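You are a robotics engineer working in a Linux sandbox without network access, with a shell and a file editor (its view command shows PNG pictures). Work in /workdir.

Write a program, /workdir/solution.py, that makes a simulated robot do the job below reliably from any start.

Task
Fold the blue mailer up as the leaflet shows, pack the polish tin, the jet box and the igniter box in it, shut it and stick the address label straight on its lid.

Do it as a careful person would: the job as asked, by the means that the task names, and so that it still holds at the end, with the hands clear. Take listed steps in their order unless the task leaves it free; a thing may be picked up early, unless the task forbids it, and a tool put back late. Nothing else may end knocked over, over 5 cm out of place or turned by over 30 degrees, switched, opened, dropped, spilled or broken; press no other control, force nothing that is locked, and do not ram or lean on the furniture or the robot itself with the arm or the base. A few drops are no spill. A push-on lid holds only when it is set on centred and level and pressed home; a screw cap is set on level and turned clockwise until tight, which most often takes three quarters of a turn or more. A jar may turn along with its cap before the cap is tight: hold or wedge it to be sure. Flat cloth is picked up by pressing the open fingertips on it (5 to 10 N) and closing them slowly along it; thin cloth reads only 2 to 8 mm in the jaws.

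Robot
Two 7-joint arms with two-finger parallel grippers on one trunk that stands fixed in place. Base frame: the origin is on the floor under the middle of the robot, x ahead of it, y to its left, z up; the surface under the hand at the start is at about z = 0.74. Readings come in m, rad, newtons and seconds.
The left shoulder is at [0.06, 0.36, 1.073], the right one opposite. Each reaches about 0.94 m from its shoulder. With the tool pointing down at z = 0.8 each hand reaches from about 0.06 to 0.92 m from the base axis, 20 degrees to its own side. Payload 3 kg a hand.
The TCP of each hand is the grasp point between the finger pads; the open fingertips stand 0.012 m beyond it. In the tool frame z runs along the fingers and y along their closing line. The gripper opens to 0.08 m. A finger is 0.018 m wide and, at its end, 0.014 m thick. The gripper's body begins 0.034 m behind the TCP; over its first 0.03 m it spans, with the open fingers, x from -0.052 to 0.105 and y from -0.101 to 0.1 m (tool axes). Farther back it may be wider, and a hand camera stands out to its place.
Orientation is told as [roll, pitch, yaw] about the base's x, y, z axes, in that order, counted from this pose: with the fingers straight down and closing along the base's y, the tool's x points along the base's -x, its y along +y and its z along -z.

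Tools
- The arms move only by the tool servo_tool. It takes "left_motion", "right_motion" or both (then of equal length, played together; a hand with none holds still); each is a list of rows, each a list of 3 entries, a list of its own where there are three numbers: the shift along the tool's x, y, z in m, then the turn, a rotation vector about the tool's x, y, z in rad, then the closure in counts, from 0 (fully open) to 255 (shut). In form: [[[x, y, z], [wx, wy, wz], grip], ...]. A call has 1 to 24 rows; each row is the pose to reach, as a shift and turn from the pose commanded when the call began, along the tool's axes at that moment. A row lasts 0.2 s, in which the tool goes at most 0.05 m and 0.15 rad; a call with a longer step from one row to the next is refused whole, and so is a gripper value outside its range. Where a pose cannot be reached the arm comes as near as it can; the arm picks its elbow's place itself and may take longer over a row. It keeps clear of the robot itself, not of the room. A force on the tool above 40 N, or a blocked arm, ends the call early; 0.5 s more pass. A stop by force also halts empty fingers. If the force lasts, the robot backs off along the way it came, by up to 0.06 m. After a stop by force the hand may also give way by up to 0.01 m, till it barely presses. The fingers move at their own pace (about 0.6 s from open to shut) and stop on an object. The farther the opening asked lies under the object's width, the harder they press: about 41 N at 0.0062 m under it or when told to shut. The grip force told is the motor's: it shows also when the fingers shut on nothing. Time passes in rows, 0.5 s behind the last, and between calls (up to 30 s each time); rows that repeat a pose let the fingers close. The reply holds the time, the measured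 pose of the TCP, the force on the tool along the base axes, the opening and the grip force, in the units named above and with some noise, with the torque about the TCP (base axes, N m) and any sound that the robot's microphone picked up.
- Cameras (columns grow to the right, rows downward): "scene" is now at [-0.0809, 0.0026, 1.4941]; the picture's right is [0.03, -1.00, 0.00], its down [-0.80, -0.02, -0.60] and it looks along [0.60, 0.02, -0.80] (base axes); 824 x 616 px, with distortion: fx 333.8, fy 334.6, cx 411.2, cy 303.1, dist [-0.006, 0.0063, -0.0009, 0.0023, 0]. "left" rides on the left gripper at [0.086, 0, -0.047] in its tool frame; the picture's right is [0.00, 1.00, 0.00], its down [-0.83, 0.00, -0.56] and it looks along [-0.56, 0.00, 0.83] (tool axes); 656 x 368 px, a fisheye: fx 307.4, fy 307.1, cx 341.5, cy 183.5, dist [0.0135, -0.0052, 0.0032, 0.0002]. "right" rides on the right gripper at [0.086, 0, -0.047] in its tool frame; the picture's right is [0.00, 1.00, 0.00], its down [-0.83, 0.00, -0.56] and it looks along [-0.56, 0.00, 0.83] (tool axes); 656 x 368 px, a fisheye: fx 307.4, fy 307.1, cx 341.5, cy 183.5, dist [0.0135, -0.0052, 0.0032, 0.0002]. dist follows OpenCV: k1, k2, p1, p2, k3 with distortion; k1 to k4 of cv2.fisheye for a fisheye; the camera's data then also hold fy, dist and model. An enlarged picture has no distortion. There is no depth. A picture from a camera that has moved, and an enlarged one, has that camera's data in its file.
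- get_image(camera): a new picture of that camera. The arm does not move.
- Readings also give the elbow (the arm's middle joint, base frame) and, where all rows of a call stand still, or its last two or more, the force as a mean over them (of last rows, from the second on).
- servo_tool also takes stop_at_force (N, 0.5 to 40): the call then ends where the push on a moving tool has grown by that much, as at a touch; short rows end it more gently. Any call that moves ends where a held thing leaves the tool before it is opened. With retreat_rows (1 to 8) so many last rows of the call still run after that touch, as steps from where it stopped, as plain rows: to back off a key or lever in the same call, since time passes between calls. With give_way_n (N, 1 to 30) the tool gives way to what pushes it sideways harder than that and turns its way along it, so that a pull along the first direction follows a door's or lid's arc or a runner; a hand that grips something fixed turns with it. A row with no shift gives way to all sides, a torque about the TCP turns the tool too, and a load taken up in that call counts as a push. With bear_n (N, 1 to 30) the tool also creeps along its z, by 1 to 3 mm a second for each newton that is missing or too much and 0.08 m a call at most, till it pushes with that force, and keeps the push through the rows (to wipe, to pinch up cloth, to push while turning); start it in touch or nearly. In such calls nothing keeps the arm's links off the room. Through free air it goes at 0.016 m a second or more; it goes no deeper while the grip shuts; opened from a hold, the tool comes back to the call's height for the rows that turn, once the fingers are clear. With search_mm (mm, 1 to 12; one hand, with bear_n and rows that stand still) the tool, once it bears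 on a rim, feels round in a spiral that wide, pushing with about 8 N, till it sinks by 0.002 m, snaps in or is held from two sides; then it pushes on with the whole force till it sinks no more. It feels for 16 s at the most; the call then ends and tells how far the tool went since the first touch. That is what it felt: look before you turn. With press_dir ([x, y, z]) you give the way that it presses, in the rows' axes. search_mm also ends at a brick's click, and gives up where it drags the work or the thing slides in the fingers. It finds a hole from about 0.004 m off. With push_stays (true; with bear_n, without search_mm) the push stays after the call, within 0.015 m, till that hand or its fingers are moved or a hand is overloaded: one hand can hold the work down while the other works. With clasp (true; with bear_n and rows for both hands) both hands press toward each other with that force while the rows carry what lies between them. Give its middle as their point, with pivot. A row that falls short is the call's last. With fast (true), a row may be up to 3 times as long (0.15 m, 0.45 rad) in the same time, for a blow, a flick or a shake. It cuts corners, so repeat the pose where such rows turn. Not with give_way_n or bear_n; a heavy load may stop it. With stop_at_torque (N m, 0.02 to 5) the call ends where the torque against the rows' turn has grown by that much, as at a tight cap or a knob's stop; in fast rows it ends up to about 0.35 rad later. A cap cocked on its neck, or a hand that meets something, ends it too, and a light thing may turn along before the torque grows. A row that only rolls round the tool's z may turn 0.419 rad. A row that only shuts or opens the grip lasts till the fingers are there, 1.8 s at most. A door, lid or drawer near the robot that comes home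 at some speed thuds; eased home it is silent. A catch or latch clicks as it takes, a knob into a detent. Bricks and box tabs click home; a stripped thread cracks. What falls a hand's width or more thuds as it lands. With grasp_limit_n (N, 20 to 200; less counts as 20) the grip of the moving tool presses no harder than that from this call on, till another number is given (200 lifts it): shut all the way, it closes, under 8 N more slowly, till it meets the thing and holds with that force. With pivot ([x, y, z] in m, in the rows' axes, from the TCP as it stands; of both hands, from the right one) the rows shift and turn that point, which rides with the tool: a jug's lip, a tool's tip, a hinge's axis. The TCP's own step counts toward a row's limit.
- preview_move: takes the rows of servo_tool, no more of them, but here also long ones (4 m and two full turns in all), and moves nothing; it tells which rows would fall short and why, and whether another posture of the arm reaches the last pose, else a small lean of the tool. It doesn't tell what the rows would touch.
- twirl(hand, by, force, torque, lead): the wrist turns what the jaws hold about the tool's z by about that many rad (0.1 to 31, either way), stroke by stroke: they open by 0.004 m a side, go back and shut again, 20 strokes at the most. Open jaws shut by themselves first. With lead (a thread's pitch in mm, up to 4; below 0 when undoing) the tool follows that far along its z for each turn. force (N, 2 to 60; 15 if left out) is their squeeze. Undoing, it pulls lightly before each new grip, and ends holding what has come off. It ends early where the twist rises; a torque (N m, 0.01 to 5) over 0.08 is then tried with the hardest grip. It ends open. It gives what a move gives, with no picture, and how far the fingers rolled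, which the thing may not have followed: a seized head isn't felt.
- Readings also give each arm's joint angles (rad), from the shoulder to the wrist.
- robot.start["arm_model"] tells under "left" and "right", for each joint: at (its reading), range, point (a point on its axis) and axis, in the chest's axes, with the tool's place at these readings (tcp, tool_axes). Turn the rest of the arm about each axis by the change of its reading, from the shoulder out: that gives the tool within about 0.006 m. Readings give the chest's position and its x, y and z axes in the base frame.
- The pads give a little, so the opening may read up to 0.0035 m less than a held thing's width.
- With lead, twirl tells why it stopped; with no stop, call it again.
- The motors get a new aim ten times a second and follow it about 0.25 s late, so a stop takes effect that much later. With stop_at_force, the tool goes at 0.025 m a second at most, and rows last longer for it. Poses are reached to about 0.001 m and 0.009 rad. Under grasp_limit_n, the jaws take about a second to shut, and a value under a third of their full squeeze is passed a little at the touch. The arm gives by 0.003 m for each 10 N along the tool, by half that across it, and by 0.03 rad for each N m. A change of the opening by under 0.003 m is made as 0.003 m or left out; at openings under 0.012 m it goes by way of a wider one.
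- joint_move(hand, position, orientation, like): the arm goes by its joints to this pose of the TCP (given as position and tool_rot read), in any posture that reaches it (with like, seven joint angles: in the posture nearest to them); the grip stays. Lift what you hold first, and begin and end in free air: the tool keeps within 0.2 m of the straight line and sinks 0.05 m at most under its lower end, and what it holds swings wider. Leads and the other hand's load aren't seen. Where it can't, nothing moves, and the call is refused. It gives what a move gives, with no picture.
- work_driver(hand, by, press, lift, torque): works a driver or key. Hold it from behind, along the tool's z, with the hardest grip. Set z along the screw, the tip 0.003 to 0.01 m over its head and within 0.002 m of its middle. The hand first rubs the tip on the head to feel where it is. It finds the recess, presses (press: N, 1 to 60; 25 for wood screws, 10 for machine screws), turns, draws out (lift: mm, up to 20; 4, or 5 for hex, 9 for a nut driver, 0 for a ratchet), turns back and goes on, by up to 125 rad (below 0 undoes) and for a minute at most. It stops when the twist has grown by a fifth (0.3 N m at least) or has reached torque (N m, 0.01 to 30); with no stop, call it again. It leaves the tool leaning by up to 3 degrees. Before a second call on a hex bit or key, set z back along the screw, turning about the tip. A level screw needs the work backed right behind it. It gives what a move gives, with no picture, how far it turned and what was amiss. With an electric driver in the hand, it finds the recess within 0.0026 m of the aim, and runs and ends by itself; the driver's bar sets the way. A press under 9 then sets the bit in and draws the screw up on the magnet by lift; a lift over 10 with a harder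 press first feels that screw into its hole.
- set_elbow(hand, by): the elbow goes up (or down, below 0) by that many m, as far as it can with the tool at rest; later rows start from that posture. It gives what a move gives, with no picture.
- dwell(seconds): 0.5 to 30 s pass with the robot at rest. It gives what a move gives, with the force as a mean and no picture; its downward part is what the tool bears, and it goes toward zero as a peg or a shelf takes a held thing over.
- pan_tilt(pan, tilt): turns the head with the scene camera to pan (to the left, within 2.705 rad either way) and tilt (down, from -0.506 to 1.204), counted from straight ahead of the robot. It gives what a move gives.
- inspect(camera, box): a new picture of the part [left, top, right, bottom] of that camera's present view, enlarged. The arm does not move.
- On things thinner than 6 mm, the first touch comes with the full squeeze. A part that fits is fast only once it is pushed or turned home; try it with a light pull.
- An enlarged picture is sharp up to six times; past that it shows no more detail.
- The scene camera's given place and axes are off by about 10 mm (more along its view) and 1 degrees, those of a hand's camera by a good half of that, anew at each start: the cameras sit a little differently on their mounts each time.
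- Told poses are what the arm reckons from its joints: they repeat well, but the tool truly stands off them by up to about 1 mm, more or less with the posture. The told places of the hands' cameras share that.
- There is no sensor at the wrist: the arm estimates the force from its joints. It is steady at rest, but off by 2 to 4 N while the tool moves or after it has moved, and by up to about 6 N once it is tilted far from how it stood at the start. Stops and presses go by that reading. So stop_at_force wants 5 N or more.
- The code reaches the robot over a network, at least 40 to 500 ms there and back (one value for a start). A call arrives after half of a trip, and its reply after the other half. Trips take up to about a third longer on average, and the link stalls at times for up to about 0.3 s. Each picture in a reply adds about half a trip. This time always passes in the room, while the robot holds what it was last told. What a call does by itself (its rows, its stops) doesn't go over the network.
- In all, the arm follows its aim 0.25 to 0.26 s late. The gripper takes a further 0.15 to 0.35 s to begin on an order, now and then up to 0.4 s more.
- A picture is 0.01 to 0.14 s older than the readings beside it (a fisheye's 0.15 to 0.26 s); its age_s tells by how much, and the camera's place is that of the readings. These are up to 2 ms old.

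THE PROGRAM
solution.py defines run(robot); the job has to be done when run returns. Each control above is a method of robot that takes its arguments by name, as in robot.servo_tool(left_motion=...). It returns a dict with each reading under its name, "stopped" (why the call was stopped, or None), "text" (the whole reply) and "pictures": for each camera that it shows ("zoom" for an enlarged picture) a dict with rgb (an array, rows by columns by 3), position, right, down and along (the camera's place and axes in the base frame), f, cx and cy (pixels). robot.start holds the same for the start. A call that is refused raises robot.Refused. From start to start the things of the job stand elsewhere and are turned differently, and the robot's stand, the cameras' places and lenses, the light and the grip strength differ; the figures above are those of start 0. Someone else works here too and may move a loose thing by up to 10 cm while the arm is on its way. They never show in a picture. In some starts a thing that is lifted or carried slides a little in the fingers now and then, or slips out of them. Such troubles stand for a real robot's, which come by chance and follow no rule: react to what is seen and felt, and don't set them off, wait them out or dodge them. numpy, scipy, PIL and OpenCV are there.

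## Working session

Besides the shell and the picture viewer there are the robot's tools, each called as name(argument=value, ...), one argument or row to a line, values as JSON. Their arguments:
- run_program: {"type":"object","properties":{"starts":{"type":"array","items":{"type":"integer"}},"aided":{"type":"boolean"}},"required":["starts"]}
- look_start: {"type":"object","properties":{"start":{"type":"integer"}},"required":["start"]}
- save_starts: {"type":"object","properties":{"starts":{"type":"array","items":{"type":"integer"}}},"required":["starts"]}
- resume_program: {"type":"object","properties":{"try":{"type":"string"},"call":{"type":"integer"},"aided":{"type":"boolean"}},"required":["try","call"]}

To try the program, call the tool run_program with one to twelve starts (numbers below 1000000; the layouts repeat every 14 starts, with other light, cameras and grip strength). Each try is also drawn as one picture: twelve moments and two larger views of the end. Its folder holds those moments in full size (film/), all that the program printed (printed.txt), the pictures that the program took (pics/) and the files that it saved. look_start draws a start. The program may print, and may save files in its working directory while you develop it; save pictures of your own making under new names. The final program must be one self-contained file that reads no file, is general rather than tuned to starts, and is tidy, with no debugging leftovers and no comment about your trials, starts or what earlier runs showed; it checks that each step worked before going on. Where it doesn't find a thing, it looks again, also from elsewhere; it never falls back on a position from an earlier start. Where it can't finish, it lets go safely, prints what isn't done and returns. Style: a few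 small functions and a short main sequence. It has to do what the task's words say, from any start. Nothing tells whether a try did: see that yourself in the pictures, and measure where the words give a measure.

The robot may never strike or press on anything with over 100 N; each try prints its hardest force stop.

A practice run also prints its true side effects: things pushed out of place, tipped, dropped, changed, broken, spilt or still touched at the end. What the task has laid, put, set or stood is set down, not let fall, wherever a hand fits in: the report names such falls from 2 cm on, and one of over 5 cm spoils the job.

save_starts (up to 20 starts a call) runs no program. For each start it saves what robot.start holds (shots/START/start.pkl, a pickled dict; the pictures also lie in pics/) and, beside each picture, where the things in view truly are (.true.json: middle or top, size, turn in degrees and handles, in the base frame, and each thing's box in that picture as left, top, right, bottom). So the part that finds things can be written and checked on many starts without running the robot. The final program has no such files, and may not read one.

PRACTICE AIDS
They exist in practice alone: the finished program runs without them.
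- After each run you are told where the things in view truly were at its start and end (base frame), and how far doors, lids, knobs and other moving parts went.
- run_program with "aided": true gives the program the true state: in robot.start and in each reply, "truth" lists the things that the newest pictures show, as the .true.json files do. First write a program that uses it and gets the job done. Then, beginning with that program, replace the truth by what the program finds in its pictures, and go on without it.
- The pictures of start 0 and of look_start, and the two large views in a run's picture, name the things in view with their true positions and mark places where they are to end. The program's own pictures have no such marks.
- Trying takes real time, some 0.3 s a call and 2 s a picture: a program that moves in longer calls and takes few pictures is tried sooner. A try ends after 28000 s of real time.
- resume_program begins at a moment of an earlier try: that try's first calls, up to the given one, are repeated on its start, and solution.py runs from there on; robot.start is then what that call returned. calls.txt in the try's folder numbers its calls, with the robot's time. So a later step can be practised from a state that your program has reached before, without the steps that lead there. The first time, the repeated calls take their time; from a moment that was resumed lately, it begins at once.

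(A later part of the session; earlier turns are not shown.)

```bash
cd /workdir && cat src/5*.py src/6*.py
```

```text
# ---------------------------------------------------------------- keeping track

class Job(Arms):
    """The arms, the cameras and what is known of the mailer."""

    def __init__(self, robot):
        super().__init__(robot)
        self.white, self.state, self.overview, self.clutter, self.loose = {}, {}, None, None, list(THINGS)

    @property
    def box(self):
        return frame(self.state)

    def at(self, *pose, **more):
        return self.box.pose(*pose, **more)

    def tip(self, h, point):
        place, axes, _ = self.measured(h)
        return self.box.into(place + axes @ point)

    def picture(self, camera):
        picture = self.robot.get_image(camera=camera)['pictures'][camera]
        if camera not in self.white:
            self.white[camera] = table_colour(View(picture, camera))
        return View(picture, camera, self.white[camera])

    def zoom(self, centre, half):
        """An enlarged picture from the scene camera that reaches half to either side of a point."""
        view = self.overview
        reach = half * view.picture['f'] / np.linalg.norm(centre - view.told.origin) * np.array([[-1, -.75], [1, .75]])
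        corners = np.clip(view.project(self.state, centre) + reach, 0, view.rgb.shape[1::-1])
        picture = self.robot.inspect(camera='scene', box=corners.astype(int).ravel().tolist())['pictures']['zoom']
        return View(picture, 'scene', self.white['scene'])

    def look(self, hinges={}, doubtful=None):
        """Parks the hands and finds the mailer anew, with the angles of hinges that are to be near the given ones."""
        self.park()
        view = self.zoom(self.box.out((40, 0, 40)), 310)
        self.state = track(view, {**self.state, **hinges}, hinges, doubtful)

    def confirm(self):
        """Makes sure, just before touching it, that nobody has moved the mailer."""
        seen, _ = search(MAILER, self.zoom(self.box.out((40, 0, 40)), 380), self.state, 120, [self.state['yaw']])
        require(np.linalg.norm(frame(seen).origin - self.box.origin) < 12, 'the mailer was moved')

    def placed(self, x, y, z, yaw=0):
        """The state of another thing, seen by the same cameras."""
        return {**{key: self.state[key] for key in MOUNTS}, 'x': x, 'y': y, 'z': z, 'yaw': yaw}


def track(view, state, hinges, doubtful):
    """Finds the mailer near its last place and fits the hinges; a doubtful one is also tried at all smaller angles."""
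    def agreement(angle):
        offsets = match(MAILER, view, {**state, doubtful: angle}, 3)[3]
        return np.where(np.isfinite(offsets), 1, -1).sum() - .15 * abs(angle - state[doubtful])
    state, score = search(MAILER, view, state, 120, state['yaw'] + np.arange(-12, 13, 3))
    require(score > .3, 'the mailer is not in sight')
    state = fit(MAILER, [view], state, {'x': 10, 'y': 10, 'yaw': 3})
    if doubtful:
        state[doubtful] = max(np.arange(state[doubtful] + 12, -30, -2), key=agreement)
    return fit(MAILER, [view], state, {'x': 10, 'y': 10, 'yaw': 3, **{name: 8 for name in hinges}})


def view_from_above(job, h, spot, yaw, height):
    tool = aim(-h * yaw, 15)
    sight = tool @ SIGHT
    job.move(h, *[job.at((*spot, 0) + sight / sight[2] * height, tool, LENS, 80)] * 2)
    return job.picture(NAME[h])


def find_blank(job):
    """Searches the table for the flat blank, turning the head if need be."""
    job.park()
    for pan in (None, 0, .5, -.5):
        if pan is not None:
            job.robot.pan_tilt(pan=pan, tilt=.9)
        job.overview = job.picture('scene')
        job.state, score = search(MAILER, job.overview, dict(x=500, y=0, z=TABLE, yaw=0), 400, range(-45, 46, 3))
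        if score > .35:
            return
    raise Trouble('the blank is not in sight')


def survey(job):
    """Views the blank with all three cameras, which gives its place and how each camera sits on its mount."""
    find_blank(job)
    views = [job.zoom(job.box.out((60, 0, 0)), 310)]
    for h in NAME:
        views += [view_from_above(job, h, (70, h * v), yaw, height) for v, yaw, height in ((190, 15, 340), (0, 15, 280), (50, 135, 340))]
        job.park(h)
    job.state = fit(MAILER, views, job.state, {**MOUNTS, 'x': 50, 'y': 50, 'z': 2, 'yaw': 5}, (40, 30, 20, 12, 8, 5, 3, 3, 2))
    require(all(support(MAILER, view, job.state) > .5 for view in views), 'the views of the blank do not agree')
    job.clutter = clutter(job, job.zoom(job.box.out((60, 0, 0)), 560))


def clutter(job, view):
    """The edges of all else on the table, and of the table itself, as points."""
    points, eye = ground(job.box.origin, 520, 4), view.eye(job.state).origin
    steep = cv2.morphologyEx(view.colours(view.project(job.state, points)), cv2.MORPH_GRADIENT, np.ones((3, 3))).max(-1) > .2
    card = np.isfinite(MAILER.depth(job.state, eye, points.reshape(-1, 3))).reshape(steep.shape)
    return points[steep & (cv2.dilate(card.astype(np.uint8), np.ones((7, 7))) == 0)]


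def clearest(job, room, berth=0):
    """The place nearest to the best reach of both arms at which the mailer has this room, and the items a berth."""
    view = job.zoom(job.box.out((60, 0, 0)), 560)
    found = {name: spot(job, name, view) for name in job.loose}
    points = np.vstack([job.clutter] + [outline(name, state, berth if name in ITEMS else 6) for name, state in found.items() if state])

    def cost(place):
        u, v, _ = Frame((*place[:2], 0), turn('z', place[2])).into(points).T
        inside = np.max([np.min([u - near, far - u, v - right, left - v], 0) for near, far, right, left in room], 0)
        return inside.clip(0).sum() + np.sum(((place - (490, 0, 2)) / (4, 10, 1.2)) ** 2)
    steps = np.vstack([np.zeros(3), np.diag([25, 25, 4])])
    starts = [(x, job.state['y'] + y, 0) for x in (job.state['x'], 490) for y in (-60, 0, 60)]
    best = min((minimize(cost, start, method='Nelder-Mead', options={'initial_simplex': start + steps}) for start in starts), key=lambda r: r.fun)
    return dict(zip(('x', 'y', 'yaw'), best.x))


def spot(job, name, view, near=None):
    """Searches a view for a thing: close to a place, or else on the side of the hand that takes it. Gives its state, or None."""
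    thing = THINGS[name]
    start = frame(near).origin if near else (660, 230 if name in ITEMS else -230, job.state['z'] + thing.height)
    state, score = search(thing.shape, view, job.placed(*start), 130 if near else 400, range(-90, 90, 9) if thing.length > thing.width else [0])
    return state if score > thing.score else None


def outline(name, state, berth=0):
    """Points around a thing's top."""
    length, width = THINGS[name][1:3]
    ring = np.array([(cos(a), sin(a), 0) for a in range(0, 360, 8)])
    return frame(state).out(ring / (np.abs(ring).max(1)[:, None] if length > width else 1) * (length + berth, width + berth, 0))


# ---------------------------------------------------------------- folding the tray

def hold(job, h, spot, tool, gap, force):
    """Presses the card on the table with a hand that hovers over the spot."""
    tip = lowest(tool, gap)
    job.move(h, job.at((*spot, 60), tool, tip, gap), job.at((*spot, 15), tool, tip), job.at((*spot, 7), tool, tip))
    job.move(h, job.at((*spot, .5), tool, tip), step=.8)
    job.press(h, force)


def hold_base(job, h):
    job.move(h, job.at((55, h * 100, 120), aim(-90 * h, -22), gap=80))
    job.confirm()
    hold(job, h, (55, h * 80), aim(-90 * h, -22), 80, 20)


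def hold_side(job, h):
    """Holds the blank by a side flap, out of the way of the lid and of the other hand."""
    u, v, lean, gap = (5, 197, 0, 80) if h == LEFT else (-14, -170, -12, 70)
    job.move(h, job.at((u, v + h * 20, 140), aim(-90 * h), gap=gap))
    job.confirm()
    hold(job, h, (u, v), aim(-90 * h, lean), gap, 23)


def leave(job, h):
    job.let_off(h)
    job.shift(h, (0, 0, 110))


def farther_hand(job):
    return LEFT if job.state['y'] < -30 else RIGHT


def check_hinge(job, name, expected, least, others={}):
    job.look({**others, name: expected}, name)
    require(job.state[name] > least, f'the {name} stands at {job.state[name]:.0f} degrees only')


def raise_front(job):
    """Pushes a fingertip against the edge of the flat front wall and swings the wall up by friction."""
    h = farther_hand(job)
    tool, tip, v = aim(-90 * h), (0, h * 14, 12), h * 30
    hold_base(job, -h)
    job.move(h, job.at((-133, v, 120), tool, tip, 0), job.at((-131, v, 10), tool, tip))
    job.move(h, job.at((-131, v, 4), tool, tip))
    error = job.tip(h, tip) - (-131, v, 4)
    at = lambda place: job.at(place - error, tool, tip)
    job.move(h, at((-131, v, 2)))
    job.move(h, at((-131, v, -2.5)), step=.6)
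    error[2] -= job.tip(h, tip)[2] - .3
    job.move(h, at((-131, v, 4)), at((-131, v, 4)), at((-131, v, 1.3)))
    job.move(h, at((-117.3, v, 1.3)), step=1)
    hinge = (job.tip(h, tip)[0] + 62.5, v)
    job.move(h, at(swing(hinge, (-1, 0), 58.3, 0) - 3 * UP), step=.8)
    angles = (0, 2.7, 6.7, 12.6, 20.8, 29, 37.3, 45.5, 53.8, 62, 70, 72)
    job.move(h, *[at(swing(hinge, (-1, 0), 58.3, a) + min(a, 10) * .15 * UP) for a in angles])
    job.move(h, job.at((-125, v, 60), tool, tip), step=10)
    job.shift(h, (0, 0, 70))
    leave(job, -h)
    check_hinge(job, 'front wall', 33, 22)


def pinch_front(job, h, v):
    """Takes the leaning front wall between half open jaws, sets it upright and grips it."""
    start, tool = swing((-61.5, v), (-1, 0), 62.5, job.state['front wall']) + (8, 0, -12), aim(-90 * h)
    job.move(h, job.at(start + 100 * UP, tool, gap=40), job.at(start + 45 * UP, tool))
    job.move(h, job.at(start, tool), job.at(start + (11, 0, 0), tool), job.at((-76, v, 38), aim(-90 * h, -10)),
             job.at((-61.5, v, 42), aim(-90 * h, -20)), step=8)
    job.grip(h, 3, 'front wall')


def slide(job, h, place, lift=0):
    """Takes the mailer to a place by the card that the hand grips."""
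    start, box = job.goal[h], job.box
    job.state.update(place)
    end = box.carry(job.box, start)
    job.move(h, *[(pose[0] + z * UP, *pose[1:]) for pose, z in ((start, lift), (end, lift), (end, lift / 2))], step=15)
    job.move(h, end, step=2)


def crease_back(job):
    """Draws the blank to where there is room, holds its back wall down and swings the base up by the front wall."""
    h, place = farther_hand(job), clearest(job, ROOM_OPEN)
    tool, holder, v = aim(-90 * h, -20), aim(180, -24, -8 * h), h * 80
    hold_base(job, -h)
    pinch_front(job, h, v)
    job.let_off(-h)
    job.move(-h, job.at((60, -h * 150, 140), aim(90 * h, -22)))
    slide(job, h, place)
    job.move(-h, job.at((80, -h * 150, 140), aim(135 * h, -24), gap=0), job.at((110, -h * 150, 140), holder))
    hold(job, -h, (85, -h * 88), holder, 0, 18)
    at = lambda a: job.at(swing((61.5, v), (-1, 0), 123, a) + 1.5 * UP, turn('y', a / 5) @ tool, TIP - 40.5 * tool[2])
    job.move(h, *[at(a) for a in (*range(5, 81, 5), *range(72, 34, -8))])
    job.let_off(-h, job.box.axes @ (10, 0, 28))
    job.move(-h, job.at((130, -h * 270, 130), aim(180)))
    job.move(h, *[at(a) for a in (30, 24, 18, 12, 7, 4, 2.5, 1.5)])
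    job.move(h, job.at((-66, v, 40), tool, gap=40))
    job.move(h, job.at((-95, v, 32), aim(-90 * h)), job.at((-100, v, 100), aim(-90 * h)), step=15)
    job.play({k: [job.at((0, k * 260, 200), aim(-90 * k))] for k in NAME})
    check_hinge(job, 'back wall', 28, 18, {'front wall': 50})


def lid_pose(job, h, rest, angle, by=(0, 0, 0)):
    """The pose in which one finger bears the tuck flap with the back wall at this angle."""
    depth = np.interp(angle, [rest, rest + 25, 90], [26, 12, 22])
    tool = turn('y', np.interp(angle, [95, 140], [2, 15])) @ aim(-90 * h, np.interp(angle, [95, 140], [-18, 0]))
    place = swing((61.5, h * 48), (1, 0), 238, angle) + swing((0, 0), (1, 0), -depth, max(angle, 90))
    return job.at(place + by, tool, (0, h * 40, 12), 80)


def push_lid(job, h, top):
    """Swings the lid up by the tip of its tuck flap, which ends between the open jaws."""
    rest = min(job.state['back wall'], 64)
    job.move(h, job.at((100, h * 130, 270), aim(-90 * h)), *[lid_pose(job, h, rest, rest, by) for by in ((22, 0, 60), (22, 0, 0), (6, 0, -4))])
    job.move(h, *[lid_pose(job, h, rest, a) for a in (*np.arange(rest, rest + 16, 2), *np.arange(rest + 16, top, 5), top)])
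    return rest


def overfold_back(job):
    """Folds the back wall far over, so that it springs back less."""
    hold_side(job, LEFT)
    rest = push_lid(job, RIGHT, 140)
    job.move(RIGHT, *[lid_pose(job, RIGHT, rest, a) for a in range(132, 60, -8)], *[lid_pose(job, RIGHT, rest, 64, (22, 0, z)) for z in (0, 50)])
    job.move(RIGHT, job.at((60, -220, 280), aim(70)))
    leave(job, LEFT)
    check_hinge(job, 'back wall', 62, 38)


def on_ear(hinge, h, sense, angle, reach, tool):
    """Where the fingertip is that holds an upright ear at this angle; sense is the way it turns."""
    along = turn('z', sense * angle) @ (0, h, 0)
    return behind(hinge + reach * along, sense * np.cross(UP, along), tool)


def fold_back_ear(job, h):
    def at(a, by=(0, 0, 0)):
        gap, hinge = np.interp(a, [40, 90], [80, 46]), (np.interp(a, [0, 40, 90, 150], [76, 68, 74, 82]), h * 95, 26)
        tool = aim(-h * np.interp(a, [0, 80], [70, 0]), np.interp(a, [0, 120], [-18, -10]), -h * np.interp(a, [60, 120], [0, 10]))
        return job.at(on_ear(hinge, h, h, a, np.interp(a, [0, 90, 140], [48, 44, 38]), tool) + by, tool, finger(h, gap), gap)
    ear = f'{NAME[h]} back ear'
    hold_side(job, -h)
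    job.move(h, *[at(-8, (24, h * v, z)) for v, z in ((80, 170), (45, 90), (35, 30), (30, -2), (0, -2))])
    job.move(h, *[at(a) for a in range(-8, 171, 12)], at(170, (10, 0, 0)), step=12)
    job.move(h, at(150, (0, 0, 5)), at(130, (-3, 0, 15)), at(130, (-15, 0, 70)), step=15)
    job.move(h, job.at((-20, h * 170, 140), aim(0)))
    leave(job, -h)
    check_hinge(job, ear, 92, 70, {'back wall': 45})


def overfold_front(job, h=LEFT):
    """Folds the front wall far over and holds it there, so that it stays upright."""
    tool, tip, hinge = aim(0, 6, -h * 4), (-9, -h * 14, 12), (-61.5, h * 60)

    def at(a, by=(0, 0, 0)):
        place = swing(hinge, (-1, 0), 62.5, a) - (1.5, 0, 7) if a <= 90 else swing(hinge, (-1, 0), 56, a - 2) + 1.5 * UP
        return job.at(place + by, tool, tip)
    hold_side(job, -h)
    job.move(h, *[job.at(place, tool, tip, 0) for place in ((-90, h * 110, 130), (-117, h * 60, 70), (-117, h * 60, 34))])
    job.move(h, *[at(a) for a in range(54, 139, 6)], step=12)
    job.move(h, at(138, (3, 0, -20)), step=2)
    job.robot.dwell(seconds=3)
    job.move(h, *[at(a) for a in range(138, 70, -9)], job.at((-85, h * 80, 110), tool, tip), step=12)
    leave(job, -h)
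    check_hinge(job, 'front wall', 87, 80, {'left front ear': -15, 'right front ear': -15})


def fold_front_ear(job, h):
    """Starts the ear with the near finger, sweeps it in with the far one, then squeezes it against the front wall."""
    def at(a, side, by=(0, 0, 0)):
        tool, hinge = aim(-h * 90, np.interp(a, [90, 130], [-20, -12])), (-63.5, h * 95, np.interp(a, [60, 110], [12, 26]))
        return job.at(on_ear(hinge, h, -h, a, np.interp(a, [0, 90, 140], [46, 44, 40]), tool) + by, tool, finger(side * h, 50), 50)
    squeeze = lambda gap, u=-66, z=26: job.at((u + gap / 2, h * 60, z), aim(-h * 90, -12), gap=gap)
    ear = f'{NAME[h]} front ear'
    hold_side(job, -h)
    job.move(h, at(-20, -1, (-10, h * 20, 110)), at(-20, -1, (-12, h * 5, 50)), at(-20, -1, (-12, 0, 0)))
    job.move(h, *[at(a, -1) for a in range(-20, 81, 10)], at(60, -1, (0, h * 36, 0)), at(25, 1, (0, h * 20, 0)), step=13)
    job.move(h, *[at(a, 1) for a in range(30, 141, 10)], step=12)
    job.move(h, *[squeeze(gap, -69) for gap in (40, 34, 28, 22, 17, 13)], *[squeeze(13)] * 3, step=6)
    job.move(h, *[squeeze(gap) for gap in (20, 28, 36, 44, 52, 60, 70, 80, 80)], squeeze(80, -77, 30), squeeze(80, -80, 90), step=15)
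    leave(job, -h)
    check_hinge(job, ear, 90, 70, {'front wall': 86})


def on_flap(job, h, gap=None, by=(0, 0, 0)):
    """The pose around the tuck flap of the upright lid."""
    return job.at(np.add((61.5, h * 48, 207), by), aim(-90 * h, -25), gap=gap)


def clamp_flap(job, h):
    job.grip(h, 3, 'tuck flap')
    job.shift(h, -3.5 * UP)


def raise_lid(job, h):
    """Sets the lid upright by its tuck flap, grips that and presses the mailer on the table with it."""
    hold_side(job, -h)
    push_lid(job, h, 86)
    job.move(h, *[on_flap(job, h, gap, (-max(gap / 2 - 4, 0), 0, 0)) for gap in (80, 60, 40, 24, 12, 12, 0)], step=6)
    clamp_flap(job, h)
    job.state['back wall'] = 89
    leave(job, -h)


def grip_flap(job, h):
    job.move(h, job.at((20, h * 200, 290), aim(-60 * h), gap=50))
    job.confirm()
    job.move(h, on_flap(job, h, 50, (-1.5, h * 27, 63)), on_flap(job, h, 50, (-1.5, 0, 0)))
    clamp_flap(job, h)


def drop_flap(job, h):
    job.move(h, on_flap(job, h, by=UP), step=3)
    job.jaws(h, 50)
    job.move(h, on_flap(job, h, by=(0, h * 27, 63)), job.at((20, h * 260, 270), aim(-60 * h)))


def lift_side(job, h, tilt=13):
    """Tilts the mailer with the hand at the tuck flap, gets a finger under the side flap and swings that upright."""
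    box, held = job.box, job.goal[-h]
    tilted = lambda a: box.turned((0, -h * 98, 0), 'x', h * a)

    def under(a, lean=0, by=(0, 0, 0)):
        place = swing((-25, h * 98.3), (0, h), np.interp(a, [0, 45, 90], [131.7, 133, 131]), a) + 1.5 * UP
        return tilted(lean).pose(place + turn('x', -h * lean) @ by, aim(0, 0, -h * np.interp(a, [0, 90], [30, 15])), (0, -h * 14, 0), 0)
    job.move(-h, *[box.carry(tilted(a), held) for a in (*range(1, tilt, 4), tilt, tilt)])
    require(job.measured(-h)[0][2] > job.goal[-h][0][2] + 1.4, 'the mailer does not stand on its edge')
    job.move(h, under(-7, tilt, (0, h * 30, 110)), under(-7, tilt, (0, h * 22, 0)), under(-7, tilt))
    job.move(h, *[under(a, tilt) for a in range(-4, 25, 4)], step=8)
    shares = np.linspace(.2, 1, 5)
    job.play({h: [under(24 + 26 * k, tilt * (1 - k)) for k in shares], -h: [box.carry(tilted(tilt * (1 - k)), held) for k in shares]})
    job.move(h, *[under(a) for a in range(55, 91, 5)], step=10)


def astride_wall(job, h, width, z, gap):
    return job.at((-25, h * (100 - width / 2), z), aim(0), gap=gap)


def roll_wall(job, h):
    """Rolls the inner wall over with one finger while the other comes down outside."""
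    def at(a):
        tool = aim(0, 0, -h * np.interp(a, [90, 150, 200, 240], [15, 8, 8, 0]))
        card = swing((-25, h * (98.3 if a <= 180 else 91.5)), (0, h), np.interp(a, [90, 180, 181, 270], [54, 48, 41, 38]), a) + 64.6 * UP
        place = behind(card, (0, -h * sin(a), cos(a)), tool)
        gap = max(105 - h * place[1], 0)
        return job.at(place, tool, finger(-h, gap), gap)
    job.move(h, *[at(a) for a in range(100, 241, 10)], astride_wall(job, h, 29, 27, 30), step=10)


def squeeze_wall(job, h):
    """Loosens the jaws and shuts them again; tells whether the inner wall now lies against the outer one."""
    width = min(job.opening(h), 20)
    job.move(h, *[astride_wall(job, h, width + 4, 24, width + 4)] * 4, *[astride_wall(job, h, max(width - 4, 9), 24, 0)] * 6, step=1.2)
    return job.holds(h, 8.7)


def latch_wall(job, h):
    """Works the tabs of the inner wall over the base, holds them over their slots and presses them home with the palm."""
    at = lambda *pose: astride_wall(job, h, *pose)
    job.clicks = 0
    require(any(squeeze_wall(job, h) for _ in range(8)), f'the {NAME[h]} inner wall is not rolled in')
    for z, gap in ((24, 9), (24, 8.8), (19.5, 0)) * 5:
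        with contextlib.suppress(Trouble):
            job.move(h, *[at(9, z, 14)] * 3, *[at(9, z, gap)] * 5, step=1.2)
            if gap == 0 or job.read(h, 'grip_force') < 12:
                job.move(h, at(9, 14.5, gap), *[at(9, 12.5, 13)] * 2, step=.7)
                if job.clicks:
                    break
    require(job.clicks, f'the tabs of the {NAME[h]} wall did not click home')
    job.move(h, at(9, 22, 13), *[at(36, 24, 40)] * 2, at(36, 100, 40), job.at((-45, h * 200, 150), aim(0)), step=20)


def fold_side(job, h):
    if h == LEFT:
        raise_lid(job, -h)
    else:
        move_box(job, -h, ROOM_HALF)
        grip_flap(job, -h)
    lift_side(job, h)
    roll_wall(job, h)
    latch_wall(job, h)
    job.park(h)
    drop_flap(job, -h)
    upright = ('wall', 'wall top', 'inner wall', 'front ear', 'back ear')
    job.state.update({'front wall': 89, **{f'{NAME[h]} {name}': 90 for name in upright}})
    job.look({'back wall': 90})


def move_box(job, h, room, berth=0):
    place = clearest(job, room, berth)
    if np.linalg.norm([(place[key] - job.state[key]) * weight for key, weight in (('x', 1), ('y', 1), ('yaw', 4))]) > 20:
        grip_flap(job, h)
        slide(job, h, place, lift=11)
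        drop_flap(job, h)
        job.look()
```

```bash
cd /workdir && cat src/2*.py src/3*.py; cat dev/shim.py
```

```text
# ---------------------------------------------------------------- seeing

MOUNTS = {(camera, i): 10 if i < 3 else 1 for camera in ('scene', 'left', 'right') for i in range(6)}


class View:
    """A picture and its camera. A state holds each camera's mounting error under (camera, 0..5)."""

    def __init__(self, picture, camera, white=1):
        self.picture, self.camera = picture, camera
        self.rgb = cv2.GaussianBlur((picture['rgb'] / white).astype(np.float32), (0, 0), .7)
        self.told = Frame(np.array(picture['position']) * 1000, np.column_stack([picture[k] for k in ('right', 'down', 'along')]))

    def eye(self, state):
        error = [state.get((self.camera, i), 0.) for i in range(6)]
        return Frame(self.told.out(error[:3]), self.told.axes @ Rotation.from_rotvec(np.radians(error[3:])).as_matrix())

    def project(self, state, points):
        p, lens = self.eye(state).into(points), self.picture
        flat, k = p[..., :2] / np.maximum(p[..., 2:], 1), lens.get('dist', np.zeros(5))
        q = (flat ** 2).sum(-1, keepdims=True) + 1e-12
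        if lens.get('model') == 'fisheye':
            angle = np.arctan(np.sqrt(q))
            flat = flat * angle * np.polyval([*k[::-1], 1], angle ** 2) / np.sqrt(q)
        else:
            skew = np.array([k[3], k[2]])
            flat = flat * (1 + k[0] * q + k[1] * q * q + 2 * (flat @ skew)[..., None]) + skew * q
        return flat * [lens['f'], lens.get('fy', lens['f'])] + [lens['cx'], lens['cy']]

    def colours(self, pixels):
        return cv2.remap(self.rgb, pixels.astype(np.float32), None, cv2.INTER_LINEAR, borderValue=(np.nan,) * 3)


class Shape:
    """A thing of one colour, as a tree of convex panels: name -> (parent, hinge's middle, way out, corners, cut edges)."""

    def __init__(self, panels, tint, size, thickness=0, fold=0, band=5):
        self.panels, self.tint, self.size, self.half, self.fold, self.band = panels, tint, size, thickness / 2, fold, band
        self.sides, rows = [], []
        for i, (_, _, _, corners, cut) in enumerate(panels.values()):
            a = np.array(corners, float)
            along = np.roll(a, -1, 0) - a
            outward = along[:, ::-1] * [1, -1] / np.hypot(*along.T)[:, None]
            outward *= np.sign(((a - a.mean(0)) * outward).sum(1))[:, None]
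            self.sides.append((outward, (a * outward).sum(1)))
            for j, count in enumerate(np.ceil(np.hypot(*along.T) / (2 + self.half))):
                rows += [(i, j in cut, *(a[j] + along[j] * k / count), 0, *outward[j], 0) for k in np.arange(.5, count)]
        rows = np.array(rows)
        self.owner, self.cut, self.points, self.outward = rows[:, 0].astype(int), rows[:, 1] > 0, rows[:, 2:5], rows[:, 5:]

    def frames(self, state):
        found = {None: frame(state)}
        for name, (parent, hinge, way, _, _) in self.panels.items():
            axes = found[parent].axes @ turn('z', way) @ turn('y', -state.get(name, self.fold if parent else 0))
            found[name] = Frame(found[parent].out((*hinge, 0 if parent else self.half)), axes)
        return list(found.values())[1:]

    def edges(self, state, eye):
        """Points along the edges of the faces that are turned to the eye, and at each the ways out of the face and along its edge."""
        frames = self.frames(state)
        origins, axes = np.array([f.origin for f in frames]), np.array([f.axes for f in frames])
        origins += axes[..., 2] * self.half * np.sign(((eye - origins) * axes[..., 2]).sum(1))[:, None]
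        spun = lambda vectors: np.einsum('nij,nj->ni', axes[self.owner], vectors)
        return origins[self.owner] + spun(self.points), spun(self.outward), spun(np.cross(UP, self.outward))

    def depth(self, state, eye, points):
        """How far behind each point the eye's ray meets the thing first."""
        nearest = np.full(len(points), np.inf)
        for panel, (outward, limit) in zip(self.frames(state), self.sides):
            start, rays = panel.into(eye), (points - eye) @ panel.axes
            share = (np.sign(start[2]) * self.half - start[2]) / (rays[:, 2] + 1e-9)
            inside = ((start[:2] + share[:, None] * rays[:, :2]) @ outward.T <= limit).all(1) & (share > 0)
            nearest[inside] = np.minimum(nearest, share)[inside]
        return (nearest - 1) * np.linalg.norm(points - eye, axis=1)

    def outline(self, state, eye):
        """The edges, and which of them show from the eye as a border of the thing's colour."""
        points, outward, along = self.edges(state, eye)
        rim = self.cut & ((self.half == 0) | (((eye - points) * outward).sum(1) > .3 * np.linalg.norm(eye - points, axis=1)))
        free = np.isinf(self.depth(state, eye, points + outward * (1 + self.half)))
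        return points, outward, along, (rim | free) & (self.depth(state, eye, points) > -2)


def match(shape, view, state, reach):
    """For the edge points that should show: their index, the picture's normal there, and the nearest border of the colour."""
    points, outward, along, shown = shape.outline(state, view.eye(state).origin)
    pixels = view.project(state, points)
    normal = view.project(state, points + outward) - pixels
    tangent = view.project(state, points + along) - pixels
    across = tangent[:, ::-1] * [1, -1] / (np.hypot(*tangent.T)[:, None] + 1e-9)
    across *= np.sign((across * normal).sum(1))[:, None]
    steps = np.arange(-reach - 2, reach + 2.1, .5)
    tint = shape.tint(view.colours(pixels[:, None] + across[:, None] * steps[:, None]))
    shown &= np.isfinite(tint[:, len(steps) // 2])
    border = (tint[:, 4:-5] > 0) & (tint[:, 5:-4] <= 0) & (tint[:, :-9] > 0)
    nearest = np.where(border, np.abs(steps[4:-5] + .25), np.inf).argmin(1)
    window = nearest[:, None] + np.arange(9)
    fall = np.nan_to_num(np.take_along_axis(-np.diff(tint), window, 1)).clip(0) ** 2 + 1e-12
    offset = np.where(border.any(1), (fall * (steps[window] + .25)).sum(1) / fall.sum(1), np.nan)
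    return np.flatnonzero(shown), across[shown], (pixels + across * offset[:, None])[shown], offset[shown]


def fit(shape, views, start, spread, reaches=(16, 8, 8, 4, 4, 3)):
    """Varies the entries named in spread, held toward start by those spreads, till the edges lie on those in the views."""
    names, scale, change = list(spread), np.array(list(spread.values()), float), np.zeros(len(spread))
    varied = lambda change: {**start, **{n: start.get(n, 0) + d for n, d in zip(names, change * scale)}}
    for reach in reaches:
        found = [[a[np.isfinite(m[3])] for a in m] for m in (match(shape, view, varied(change), reach) for view in views)]

        def misses(change):
            state = varied(change)
            return np.concatenate([((view.project(state, shape.edges(state, view.eye(state).origin)[0][index]) - border) * across).sum(1)
                                   for view, (index, across, border, _) in zip(views, found)])
        miss = misses(change)
        slope = np.column_stack([(misses(change + step) - miss) / 1e-3 for step in np.eye(len(names)) * 1e-3])
        step = np.zeros(len(names))
        for width in reach / np.array([1, 2, 3, 4, 4]):
            weighted = slope.T / (1 + ((miss + slope @ step) / width) ** 2) ** 2 / width ** 2 / 3
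            step = -np.linalg.solve(weighted @ slope + np.eye(len(names)), weighted @ miss + change)
        change = change + step
    return varied(change)


def support(shape, view, state):
    """The share of the edge points that should show which lie on a border of the colour."""
    offset = match(shape, view, state, 2)[3]
    return np.isfinite(offset).sum() / max(len(offset), 1)


def ground(centre, half, cell):
    """A level square grid of points around a centre."""
    ticks = np.arange(-(half // cell), half // cell + 1) * cell
    return np.stack([*np.meshgrid(ticks, ticks, indexing='ij'), np.zeros((len(ticks),) * 2)], -1) + centre


def table_colour(view):
    """The table is the commonest light colour in front of the robot; all colours are measured against it."""
    seen = view.colours(view.project({}, ground((0, 0, 0), 500, 20) * [.4, 1, 1] + (620, 0, TABLE))).reshape(-1, 3)
    low, high = np.nanpercentile(seen[:, 0], [60, 85])
    return np.median(seen[(seen[:, 0] >= low) & (seen[:, 0] <= high)], 0)


def search(shape, view, state, radius, yaws):
    """The place and turn within a radius where the thing's silhouette covers its colour best, and a score up to 1."""
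    centre, eye, best = frame(state).origin, view.eye(state).origin, (-1, state)
    size, cell = shape.size, 1.5 + 2 * shape.half
    seen = (shape.tint(view.colours(view.project(state, ground(centre, radius + size, cell)))) > 0).astype(np.float32)
    patch = ground(centre, size, cell)
    for yaw in yaws:
        inside = np.isfinite(shape.depth({**state, 'yaw': yaw}, eye, patch.reshape(-1, 3))).reshape(patch.shape[:2]).astype(np.float32)
        band = cv2.dilate(inside, cv2.getStructuringElement(cv2.MORPH_ELLIPSE, (shape.band,) * 2)) - inside
        scores = cv2.matchTemplate(seen, inside / inside.sum() - band / band.sum(), cv2.TM_CCORR)
        x, y = centre[:2] + (np.array(np.unravel_index(scores.argmax(), scores.shape)) - (len(scores) - 1) / 2) * cell
        best = max(best, (scores.max(), {**state, 'x': x, 'y': y, 'yaw': yaw}), key=lambda pair: pair[0])
    return best[1], best[0]


def tint(*rules):
    """A measure that is positive where, for each rule, the weighted red, green and blue pass its last number."""
    rules = np.array(rules, np.float32)
    return lambda rgb: (rgb @ rules[:, :3].T - rules[:, 3]).min(-1)


def oblong(length, half_width, start=0):
    return [(start, -half_width), (length, -half_width), (length, half_width), (start, half_width)]


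def mailer_panels():
    ear = [(0, -28.5), (4, -29), (54.5, -29), (58, -25.5), (58, 13.7), (32, 27), (0, 28.7)]
    wing = [(0, 3.2), (10, 4.6), (20, 10), (39, 27), (54.5, 53), (54.5, 94.3), (0, 113.8)]
    flap = [(0, -83), (40, -83), (51.7, -76), (57.2, -62), (57.2, 62), (51.7, 76), (40, 83), (0, 83)]
    inner = [(0, -59.3), (61.3, -56.5), (61.3, 56.5), (0, 59.3)]
    flipped = lambda corners, sign: [(t, sign * w) for t, w in corners]
    panels = {'base': (None, (0, 0), 0, oblong(61.5, 98, -61.5), []),
              'front wall': ('base', (-61.5, 0), 180, oblong(62.9, 96.5), [1]),
              'back wall': ('base', (61.5, 0), 0, oblong(63, 96.5), []),
              'lid': ('back wall', (63, 0), 0, oblong(119.6, 88.5), []),
              'tuck flap': ('lid', (119.6, 0), 0, flap, range(7))}
    for h, side in NAME.items():
        panels.update({f'{side} front ear': ('front wall', (32.2, -h * 95), -h * 90, flipped(ear, h), range(6)),
                       f'{side} back ear': ('back wall', (32.2, h * 95), h * 90, flipped(ear, -h), range(6)),
                       f'{side} wing': ('lid', (0, h * 87), h * 90, flipped(wing, -h), range(6)),
                       f'{side} wall': ('base', (0, h * 98.3), h * 90, oblong(63.1, 63.5), [0, 2]),
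                       f'{side} wall top': (f'{side} wall', (63.1, 0), 0, oblong(6.8, 59.5), [0, 2]),
                       f'{side} inner wall': (f'{side} wall top', (6.8, 0), 0, inner, range(3))})
    return panels


def carton_panels(length, width, height):
    panels = {'top': (None, (0, 0), 0, oblong(length / 2, width / 2, -length / 2), [])}
    for way, out, across in ((0, length, width), (90, width, length), (180, length, width), (270, width, length)):
        panels[way] = ('top', (cos(way) * out / 2, sin(way) * out / 2), way, oblong(height, across / 2), [])
    return panels


def sheet_panels(corners):
    return {'top': (None, (0, 0), 0, corners, range(len(corners)))}


MAILER = Shape(mailer_panels(), tint((-.55, -.5, 1, .06)), 330, thickness=3)
LABEL = Shape(sheet_panels(oblong(47.5, 35, -47.5)), tint((1, 0, 0, 1)), 75, band=11)
TIN = Shape(sheet_panels([(24 * cos(a), 24 * sin(a)) for a in range(0, 360, 15)]), lambda rgb: rgb[..., 2] - .85 * rgb[..., :2].min(-1), 40)
JETS = Shape(carton_panels(56, 40, 17), tint((-1, .73, 0, .01), (0, 1, -1, 0)), 60, fold=-90, band=9)
IGNITER = Shape(carton_panels(85, 32, 17), tint((1, -.95, -.95, .03), (0, -3.5, 5, 0)), 70, fold=-90)

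# half length, half width, about how high the top is over the table, and the least score of a true sighting
Thing = namedtuple('Thing', 'shape length width height score')
THINGS = {'polish tin': Thing(TIN, 27, 27, 23, .5), 'jet box': Thing(JETS, 28, 20, 23, .35),
          'igniter box': Thing(IGNITER, 42.5, 16, 25, .3), 'label': Thing(LABEL, 47.5, 35, 75, .64)}
# an item's place across the mailer, and the roll of the hand that puts it there
ITEMS = {'polish tin': (39, 12), 'jet box': (-45, -12), 'igniter box': (-6, 0)}

# The room (u from, u to, v from, v to) that the mailer and the hands need while it is open, half folded, packed and shut.
ROOM_OPEN = [(-85, 60, -298, 0), (-85, 76, -243, 243), (0, 172, -233, 165), (0, 240, -152, 152), (0, 312, -95, 95)]
ROOM_HALF = [(-85, 76, -243, 112), (-58, 8, -378, 0), (0, 130, -170, 170)]
ROOM_PACK = [(-75, 85, -112, 112), (50, 75, -145, 145)]
ROOM_SHUT = [(-75, 130, -200, 112), (40, 145, -262, 100)]


# ======== development shim
import pickle, sys, time
LOG = {'calls': [], 'looks': [], 'steps': []}
SHORT = lambda n: ''.join(w[0] for w in n.split()).upper() if n != 'lid' else 'lid'
class Spy:
    def __init__(s, robot):
        s.r, s.n, s.truth, s.start, s.Refused = robot, (RESUME or {}).get('call', 0), {}, robot.start, robot.Refused
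    def __getattr__(s, name):
        def call(**o):
            r = getattr(s.r, name)(**o); s.n += 1; f = sys._getframe(1); where = []
            while f and f.f_code.co_name not in ('attempt', 'run'):
                if f.f_code.co_name not in ('send', 'play', 'move', 'shift', 'jaws', 'grip', '<listcomp>', '<lambda>', 'picture', 'zoom'): where.append(f'{f.f_code.co_name}:{f.f_lineno}')
                f = f.f_back
            if r.get('truth') and r.get('pictures'): s.truth = {t['name'].replace('blue mailer ', '').replace('lid wing', 'wing').replace('outer ', ''): t for t in r['truth']}
            more = [m for m in r['text'].split('head pan')[-1].split('\n')[1:] if 'stops so far' not in m and m.strip()] if name == 'servo_tool' else []
            if r.get('stopped') and 'left the tool' not in r['stopped']: print('  STOP', s.n, where[:2], r['stopped'][11:45])
            elif more and not r.get('stopped') and 'click' not in more[0]: print('  NOTE', s.n, where[:2], ' | '.join(more)[:200])
            LOG['calls'].append(dict(n=s.n, name=name, where=where, box=dict(JOB[0].state) if JOB else {}, options={k: v for k, v in o.items() if 'motion' not in k}, hands=[k[0] for k in o if 'motion' in k], more=more, rows={k: v for k, v in o.items() if 'motion' in k}, goal=JOB and dict(JOB[0].goal), tail=r['text'][-400:],
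                                     truth=s.truth if r.get('pictures') else None, **{k: v for k, v in r.items() if k not in ('pictures', 'text', 'truth')}))
            return r
        return call
JOB, LAST = [], [0]
def versus(job):
    T, s = job.robot.truth, job.state; m = T.get('blue mailer'); now = np.array([s['x'], s['y'], s['yaw']]); out = '(%.0f %.0f %.0f)' % tuple(now) if (abs(now - LAST[0]) > (5, 5, 2)).any() else ''; LAST[0] = now
    e = m and np.array([s['x'] - m['centre'][0] * 1000, s['y'] - m['centre'][1] * 1000, s['z'] - 740, s['yaw'] - m['yaw'] - 90])
    if m and (abs(e) > (2.3, 2.3, 1.2, 1)).any(): out += ' ERR %.1f %.1f z%.1f y%.1f' % tuple(e)
    return out + ' ' + ' '.join('%s=%.0f/%.0f' % (SHORT(n), s.get(n, 0), t['now']) for n, t in T.items() if 'now' in t and abs(s.get(n, 0) - t['now']) > 3.5)
_look = Job.look
def look(job, hinges={}, doubtful=None):
    before = dict(job.state); _look(job, hinges, doubtful); T = job.robot.truth
    LOG['looks'].append(dict(n=job.robot.n, before=before, hinges=dict(hinges), doubtful=doubtful, after=dict(job.state), truth=T, white=dict(job.white)))
    print('', versus(job), *['%s%.0f' % (SHORT(n), job.state[n]) for n in hinges], end=';')
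    if ASSIST and 'blue mailer' in T:
        m = T['blue mailer']; true = dict(x=m['centre'][0] * 1000, y=m['centre'][1] * 1000, yaw=m['yaw'] + 90)
        if max(abs(true[k] - job.state[k]) * w for k, w in (('x', 1), ('y', 1), ('yaw', 2))) > 3: job.state.update(true); print('  ASSISTED')
        job.state.update({n: T[n]['now'] if n in T else a for n, a in hinges.items()})
Job.look = look
_send = Arms.send
def send(job, paths, options):
    try: return _send(job, paths, options)
    except Trouble as e:
        if 'short' in str(e):
            for h, path in paths.items():
                print('  SHORT', job.robot.n, LOG['calls'][-1]['where'][:2], NAME[h], 'at', job.box.into(job.measured(h)[0]).round(), 'for', job.box.into(path[-1][0]).round(), job.read(h, 'joint angles').round(2), job.reply['text'].split('head pan')[-1].split('\n', 1)[-1][:300])
                job.goal[h] = job.measured(h); near = int(np.argmin([np.linalg.norm(p[0] - job.goal[h][0]) for p in path]))
                print('   ', job.robot.preview_move(**{f'{NAME[h]}_motion': job.rows(h, path[near:])})['text'][:330])
        raise
Arms.send = send
_attempt = attempt
def attempt(job, step, *args):
    i = [tuple(s[1:]) == (step, *args) for s in STEPS].index(True)
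    if RESUME and i < RESUME['step'] or i > UPTO: return True
    if not JOB:
        JOB.append(job)
        if RESUME:
            job.loose, job.clutter = RESUME['loose'], np.array(RESUME['clutter'])
            job.state, job.white, job.gap = RESUME['state'], {k: np.array(v) for k, v in RESUME['white'].items()}, RESUME['gap']
            job.overview = View({**{k: np.array(v) if isinstance(v, list) else v for k, v in RESUME['overview'].items()}, 'rgb': np.zeros((616, 824, 3))}, 'scene')
    LOG['steps'].append(dict(step=i, call=job.robot.n, state=dict(job.state), white=dict(job.white), gap=dict(job.gap), loose=list(job.loose), clutter=None if job.clutter is None else job.clutter.round(), overview=job.overview and {k: v for k, v in job.overview.picture.items() if k != 'rgb'}))
    print('\n' * (i % 6 == 0) + ' #%d@%d' % (i, job.robot.n), end=''); first = len(LOG['calls'])
    if TRIES == 1:
        try: step(job, *args); ok = True
        except (Trouble, job.robot.Refused) as e: print('Trouble:', e); ok = False; job.zoom(job.box.out((40, 0, 40)), 310); print('  at', versus(job))
    else: ok = _attempt(job, step, *args)
    if step is survey: print('', versus(job), end='')
    F = [(np.linalg.norm(c[n + '_force']), c['n'], c['where'][0]) for c in LOG['calls'][first:] for n in NAME.values() if n + '_force' in c]
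    if F and max(F)[0] > 31: print(' force %.0f at %d %s' % max(F))
    return ok
_run = run
def run(robot):
    try: _run(Spy(robot))
    finally: pickle.dump(LOG, open('log.pkl', 'wb'))
def probe(job, tag, *spots):
    T = {}
    for at in spots: job.zoom(job.box.out(at), 125); T.update(job.robot.truth)
    m = T.get('blue mailer'); B = job.box
    print('   ', tag, m and '%s y%.0f' % (B.into(np.array(m['centre']) * 1000).round(), m['yaw'] + 90 - job.state['yaw']) or '', *['%s=%.1f' % (SHORT(n), t['now']) for n, t in sorted(T.items()) if abs(t.get('now', 0)) > 1.5],
          *['%s%s z%.1f' % (NAME[h][0], (job.read(h, 'force') @ B.axes).round(), job.tip(h, TIP)[2]) for h in NAME])
_measure_label = measure_label
def measure_label(job, h):
    F = _measure_label(job, h); t = job.robot.truth.get('address label'); yaw = np.degrees(np.arctan2(F.axes[1, 0], F.axes[0, 0]))
    print(' label', job.box.into(F.origin).round(), round(yaw - job.state['yaw'], 1), t and 'err %s %.1f' % ((F.origin - np.array(t['centre']) * 1000).round(1), yaw - 90 - t['yaw']), end=''); return F
```

```bash
cd /workdir && ls runs | tail -8 && cat dev/m.py && cat runs/112*/printed.txt && ls runs/112*/pics
```

```text
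107_start23
108_start23
109_start23
110_start25
110_start27
110_start28
111_start25
112_start25
"""m.py RUN idx.. : zoom over right pictures"""
import cv2,glob,numpy as np,sys,os
f=sorted(glob.glob('/workdir/runs/'+sys.argv[1]+'*/pics/*.png'),key=lambda f:int(os.path.basename(f).split('_')[0])); I=[int(a) for a in sys.argv[2:]]
z=[x for x in f if 'zoom' in x]; r=[x for x in f if 'right' in x]; W=1800//len(I)
rs=lambda x:cv2.resize(cv2.imread(x),(W,W*3//4)) if 'zoom' in x else cv2.resize(cv2.imread(x)[128:,200:520],(W,W*3//4))
cv2.imwrite('/workdir/a.png',np.vstack([np.hstack([rs(z[i]) for i in I]),np.hstack([rs(r[i]) for i in I])]))

 #18@335
  under o30.2 [array([ 0.7, -0.9,  0.8])]
  10 o30.4 [array([ 1.6, -0.4,  6.8])]
  22 o30.2 [array([ 5.2, -0.7, 11.8])]
  g12 o12.2 [array([ 5.2, -0.7, 11.8])]
  g0 o0.4 [array([-5.6,  0.2, 24.7])]
  g0 o0.4 [array([-6.5, -0.3, 24.7])]
  g0 o0.4 [array([-6.5, -0.3, 24.7])]The mailer is folded, packed, shut and labelled.
386_zoom.json
386_zoom.png
387_right.json
387_right.png
389_zoom.json
389_zoom.png
390_right.json
390_right.png
392_zoom.json
392_zoom.png
393_right.json
393_right.png
396_zoom.json
396_zoom.png
397_right.json
397_right.png
399_zoom.json
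399_zoom.png
400_right.json
400_right.png
401_zoom.json
401_zoom.png
402_right.json
402_right.png
403_zoom.json
403_zoom.png
404_right.json
404_right.png
```

```bash
cd /workdir && python3 dev/m.py 112 0 1 2 3 4
```

```text
(no output)
```

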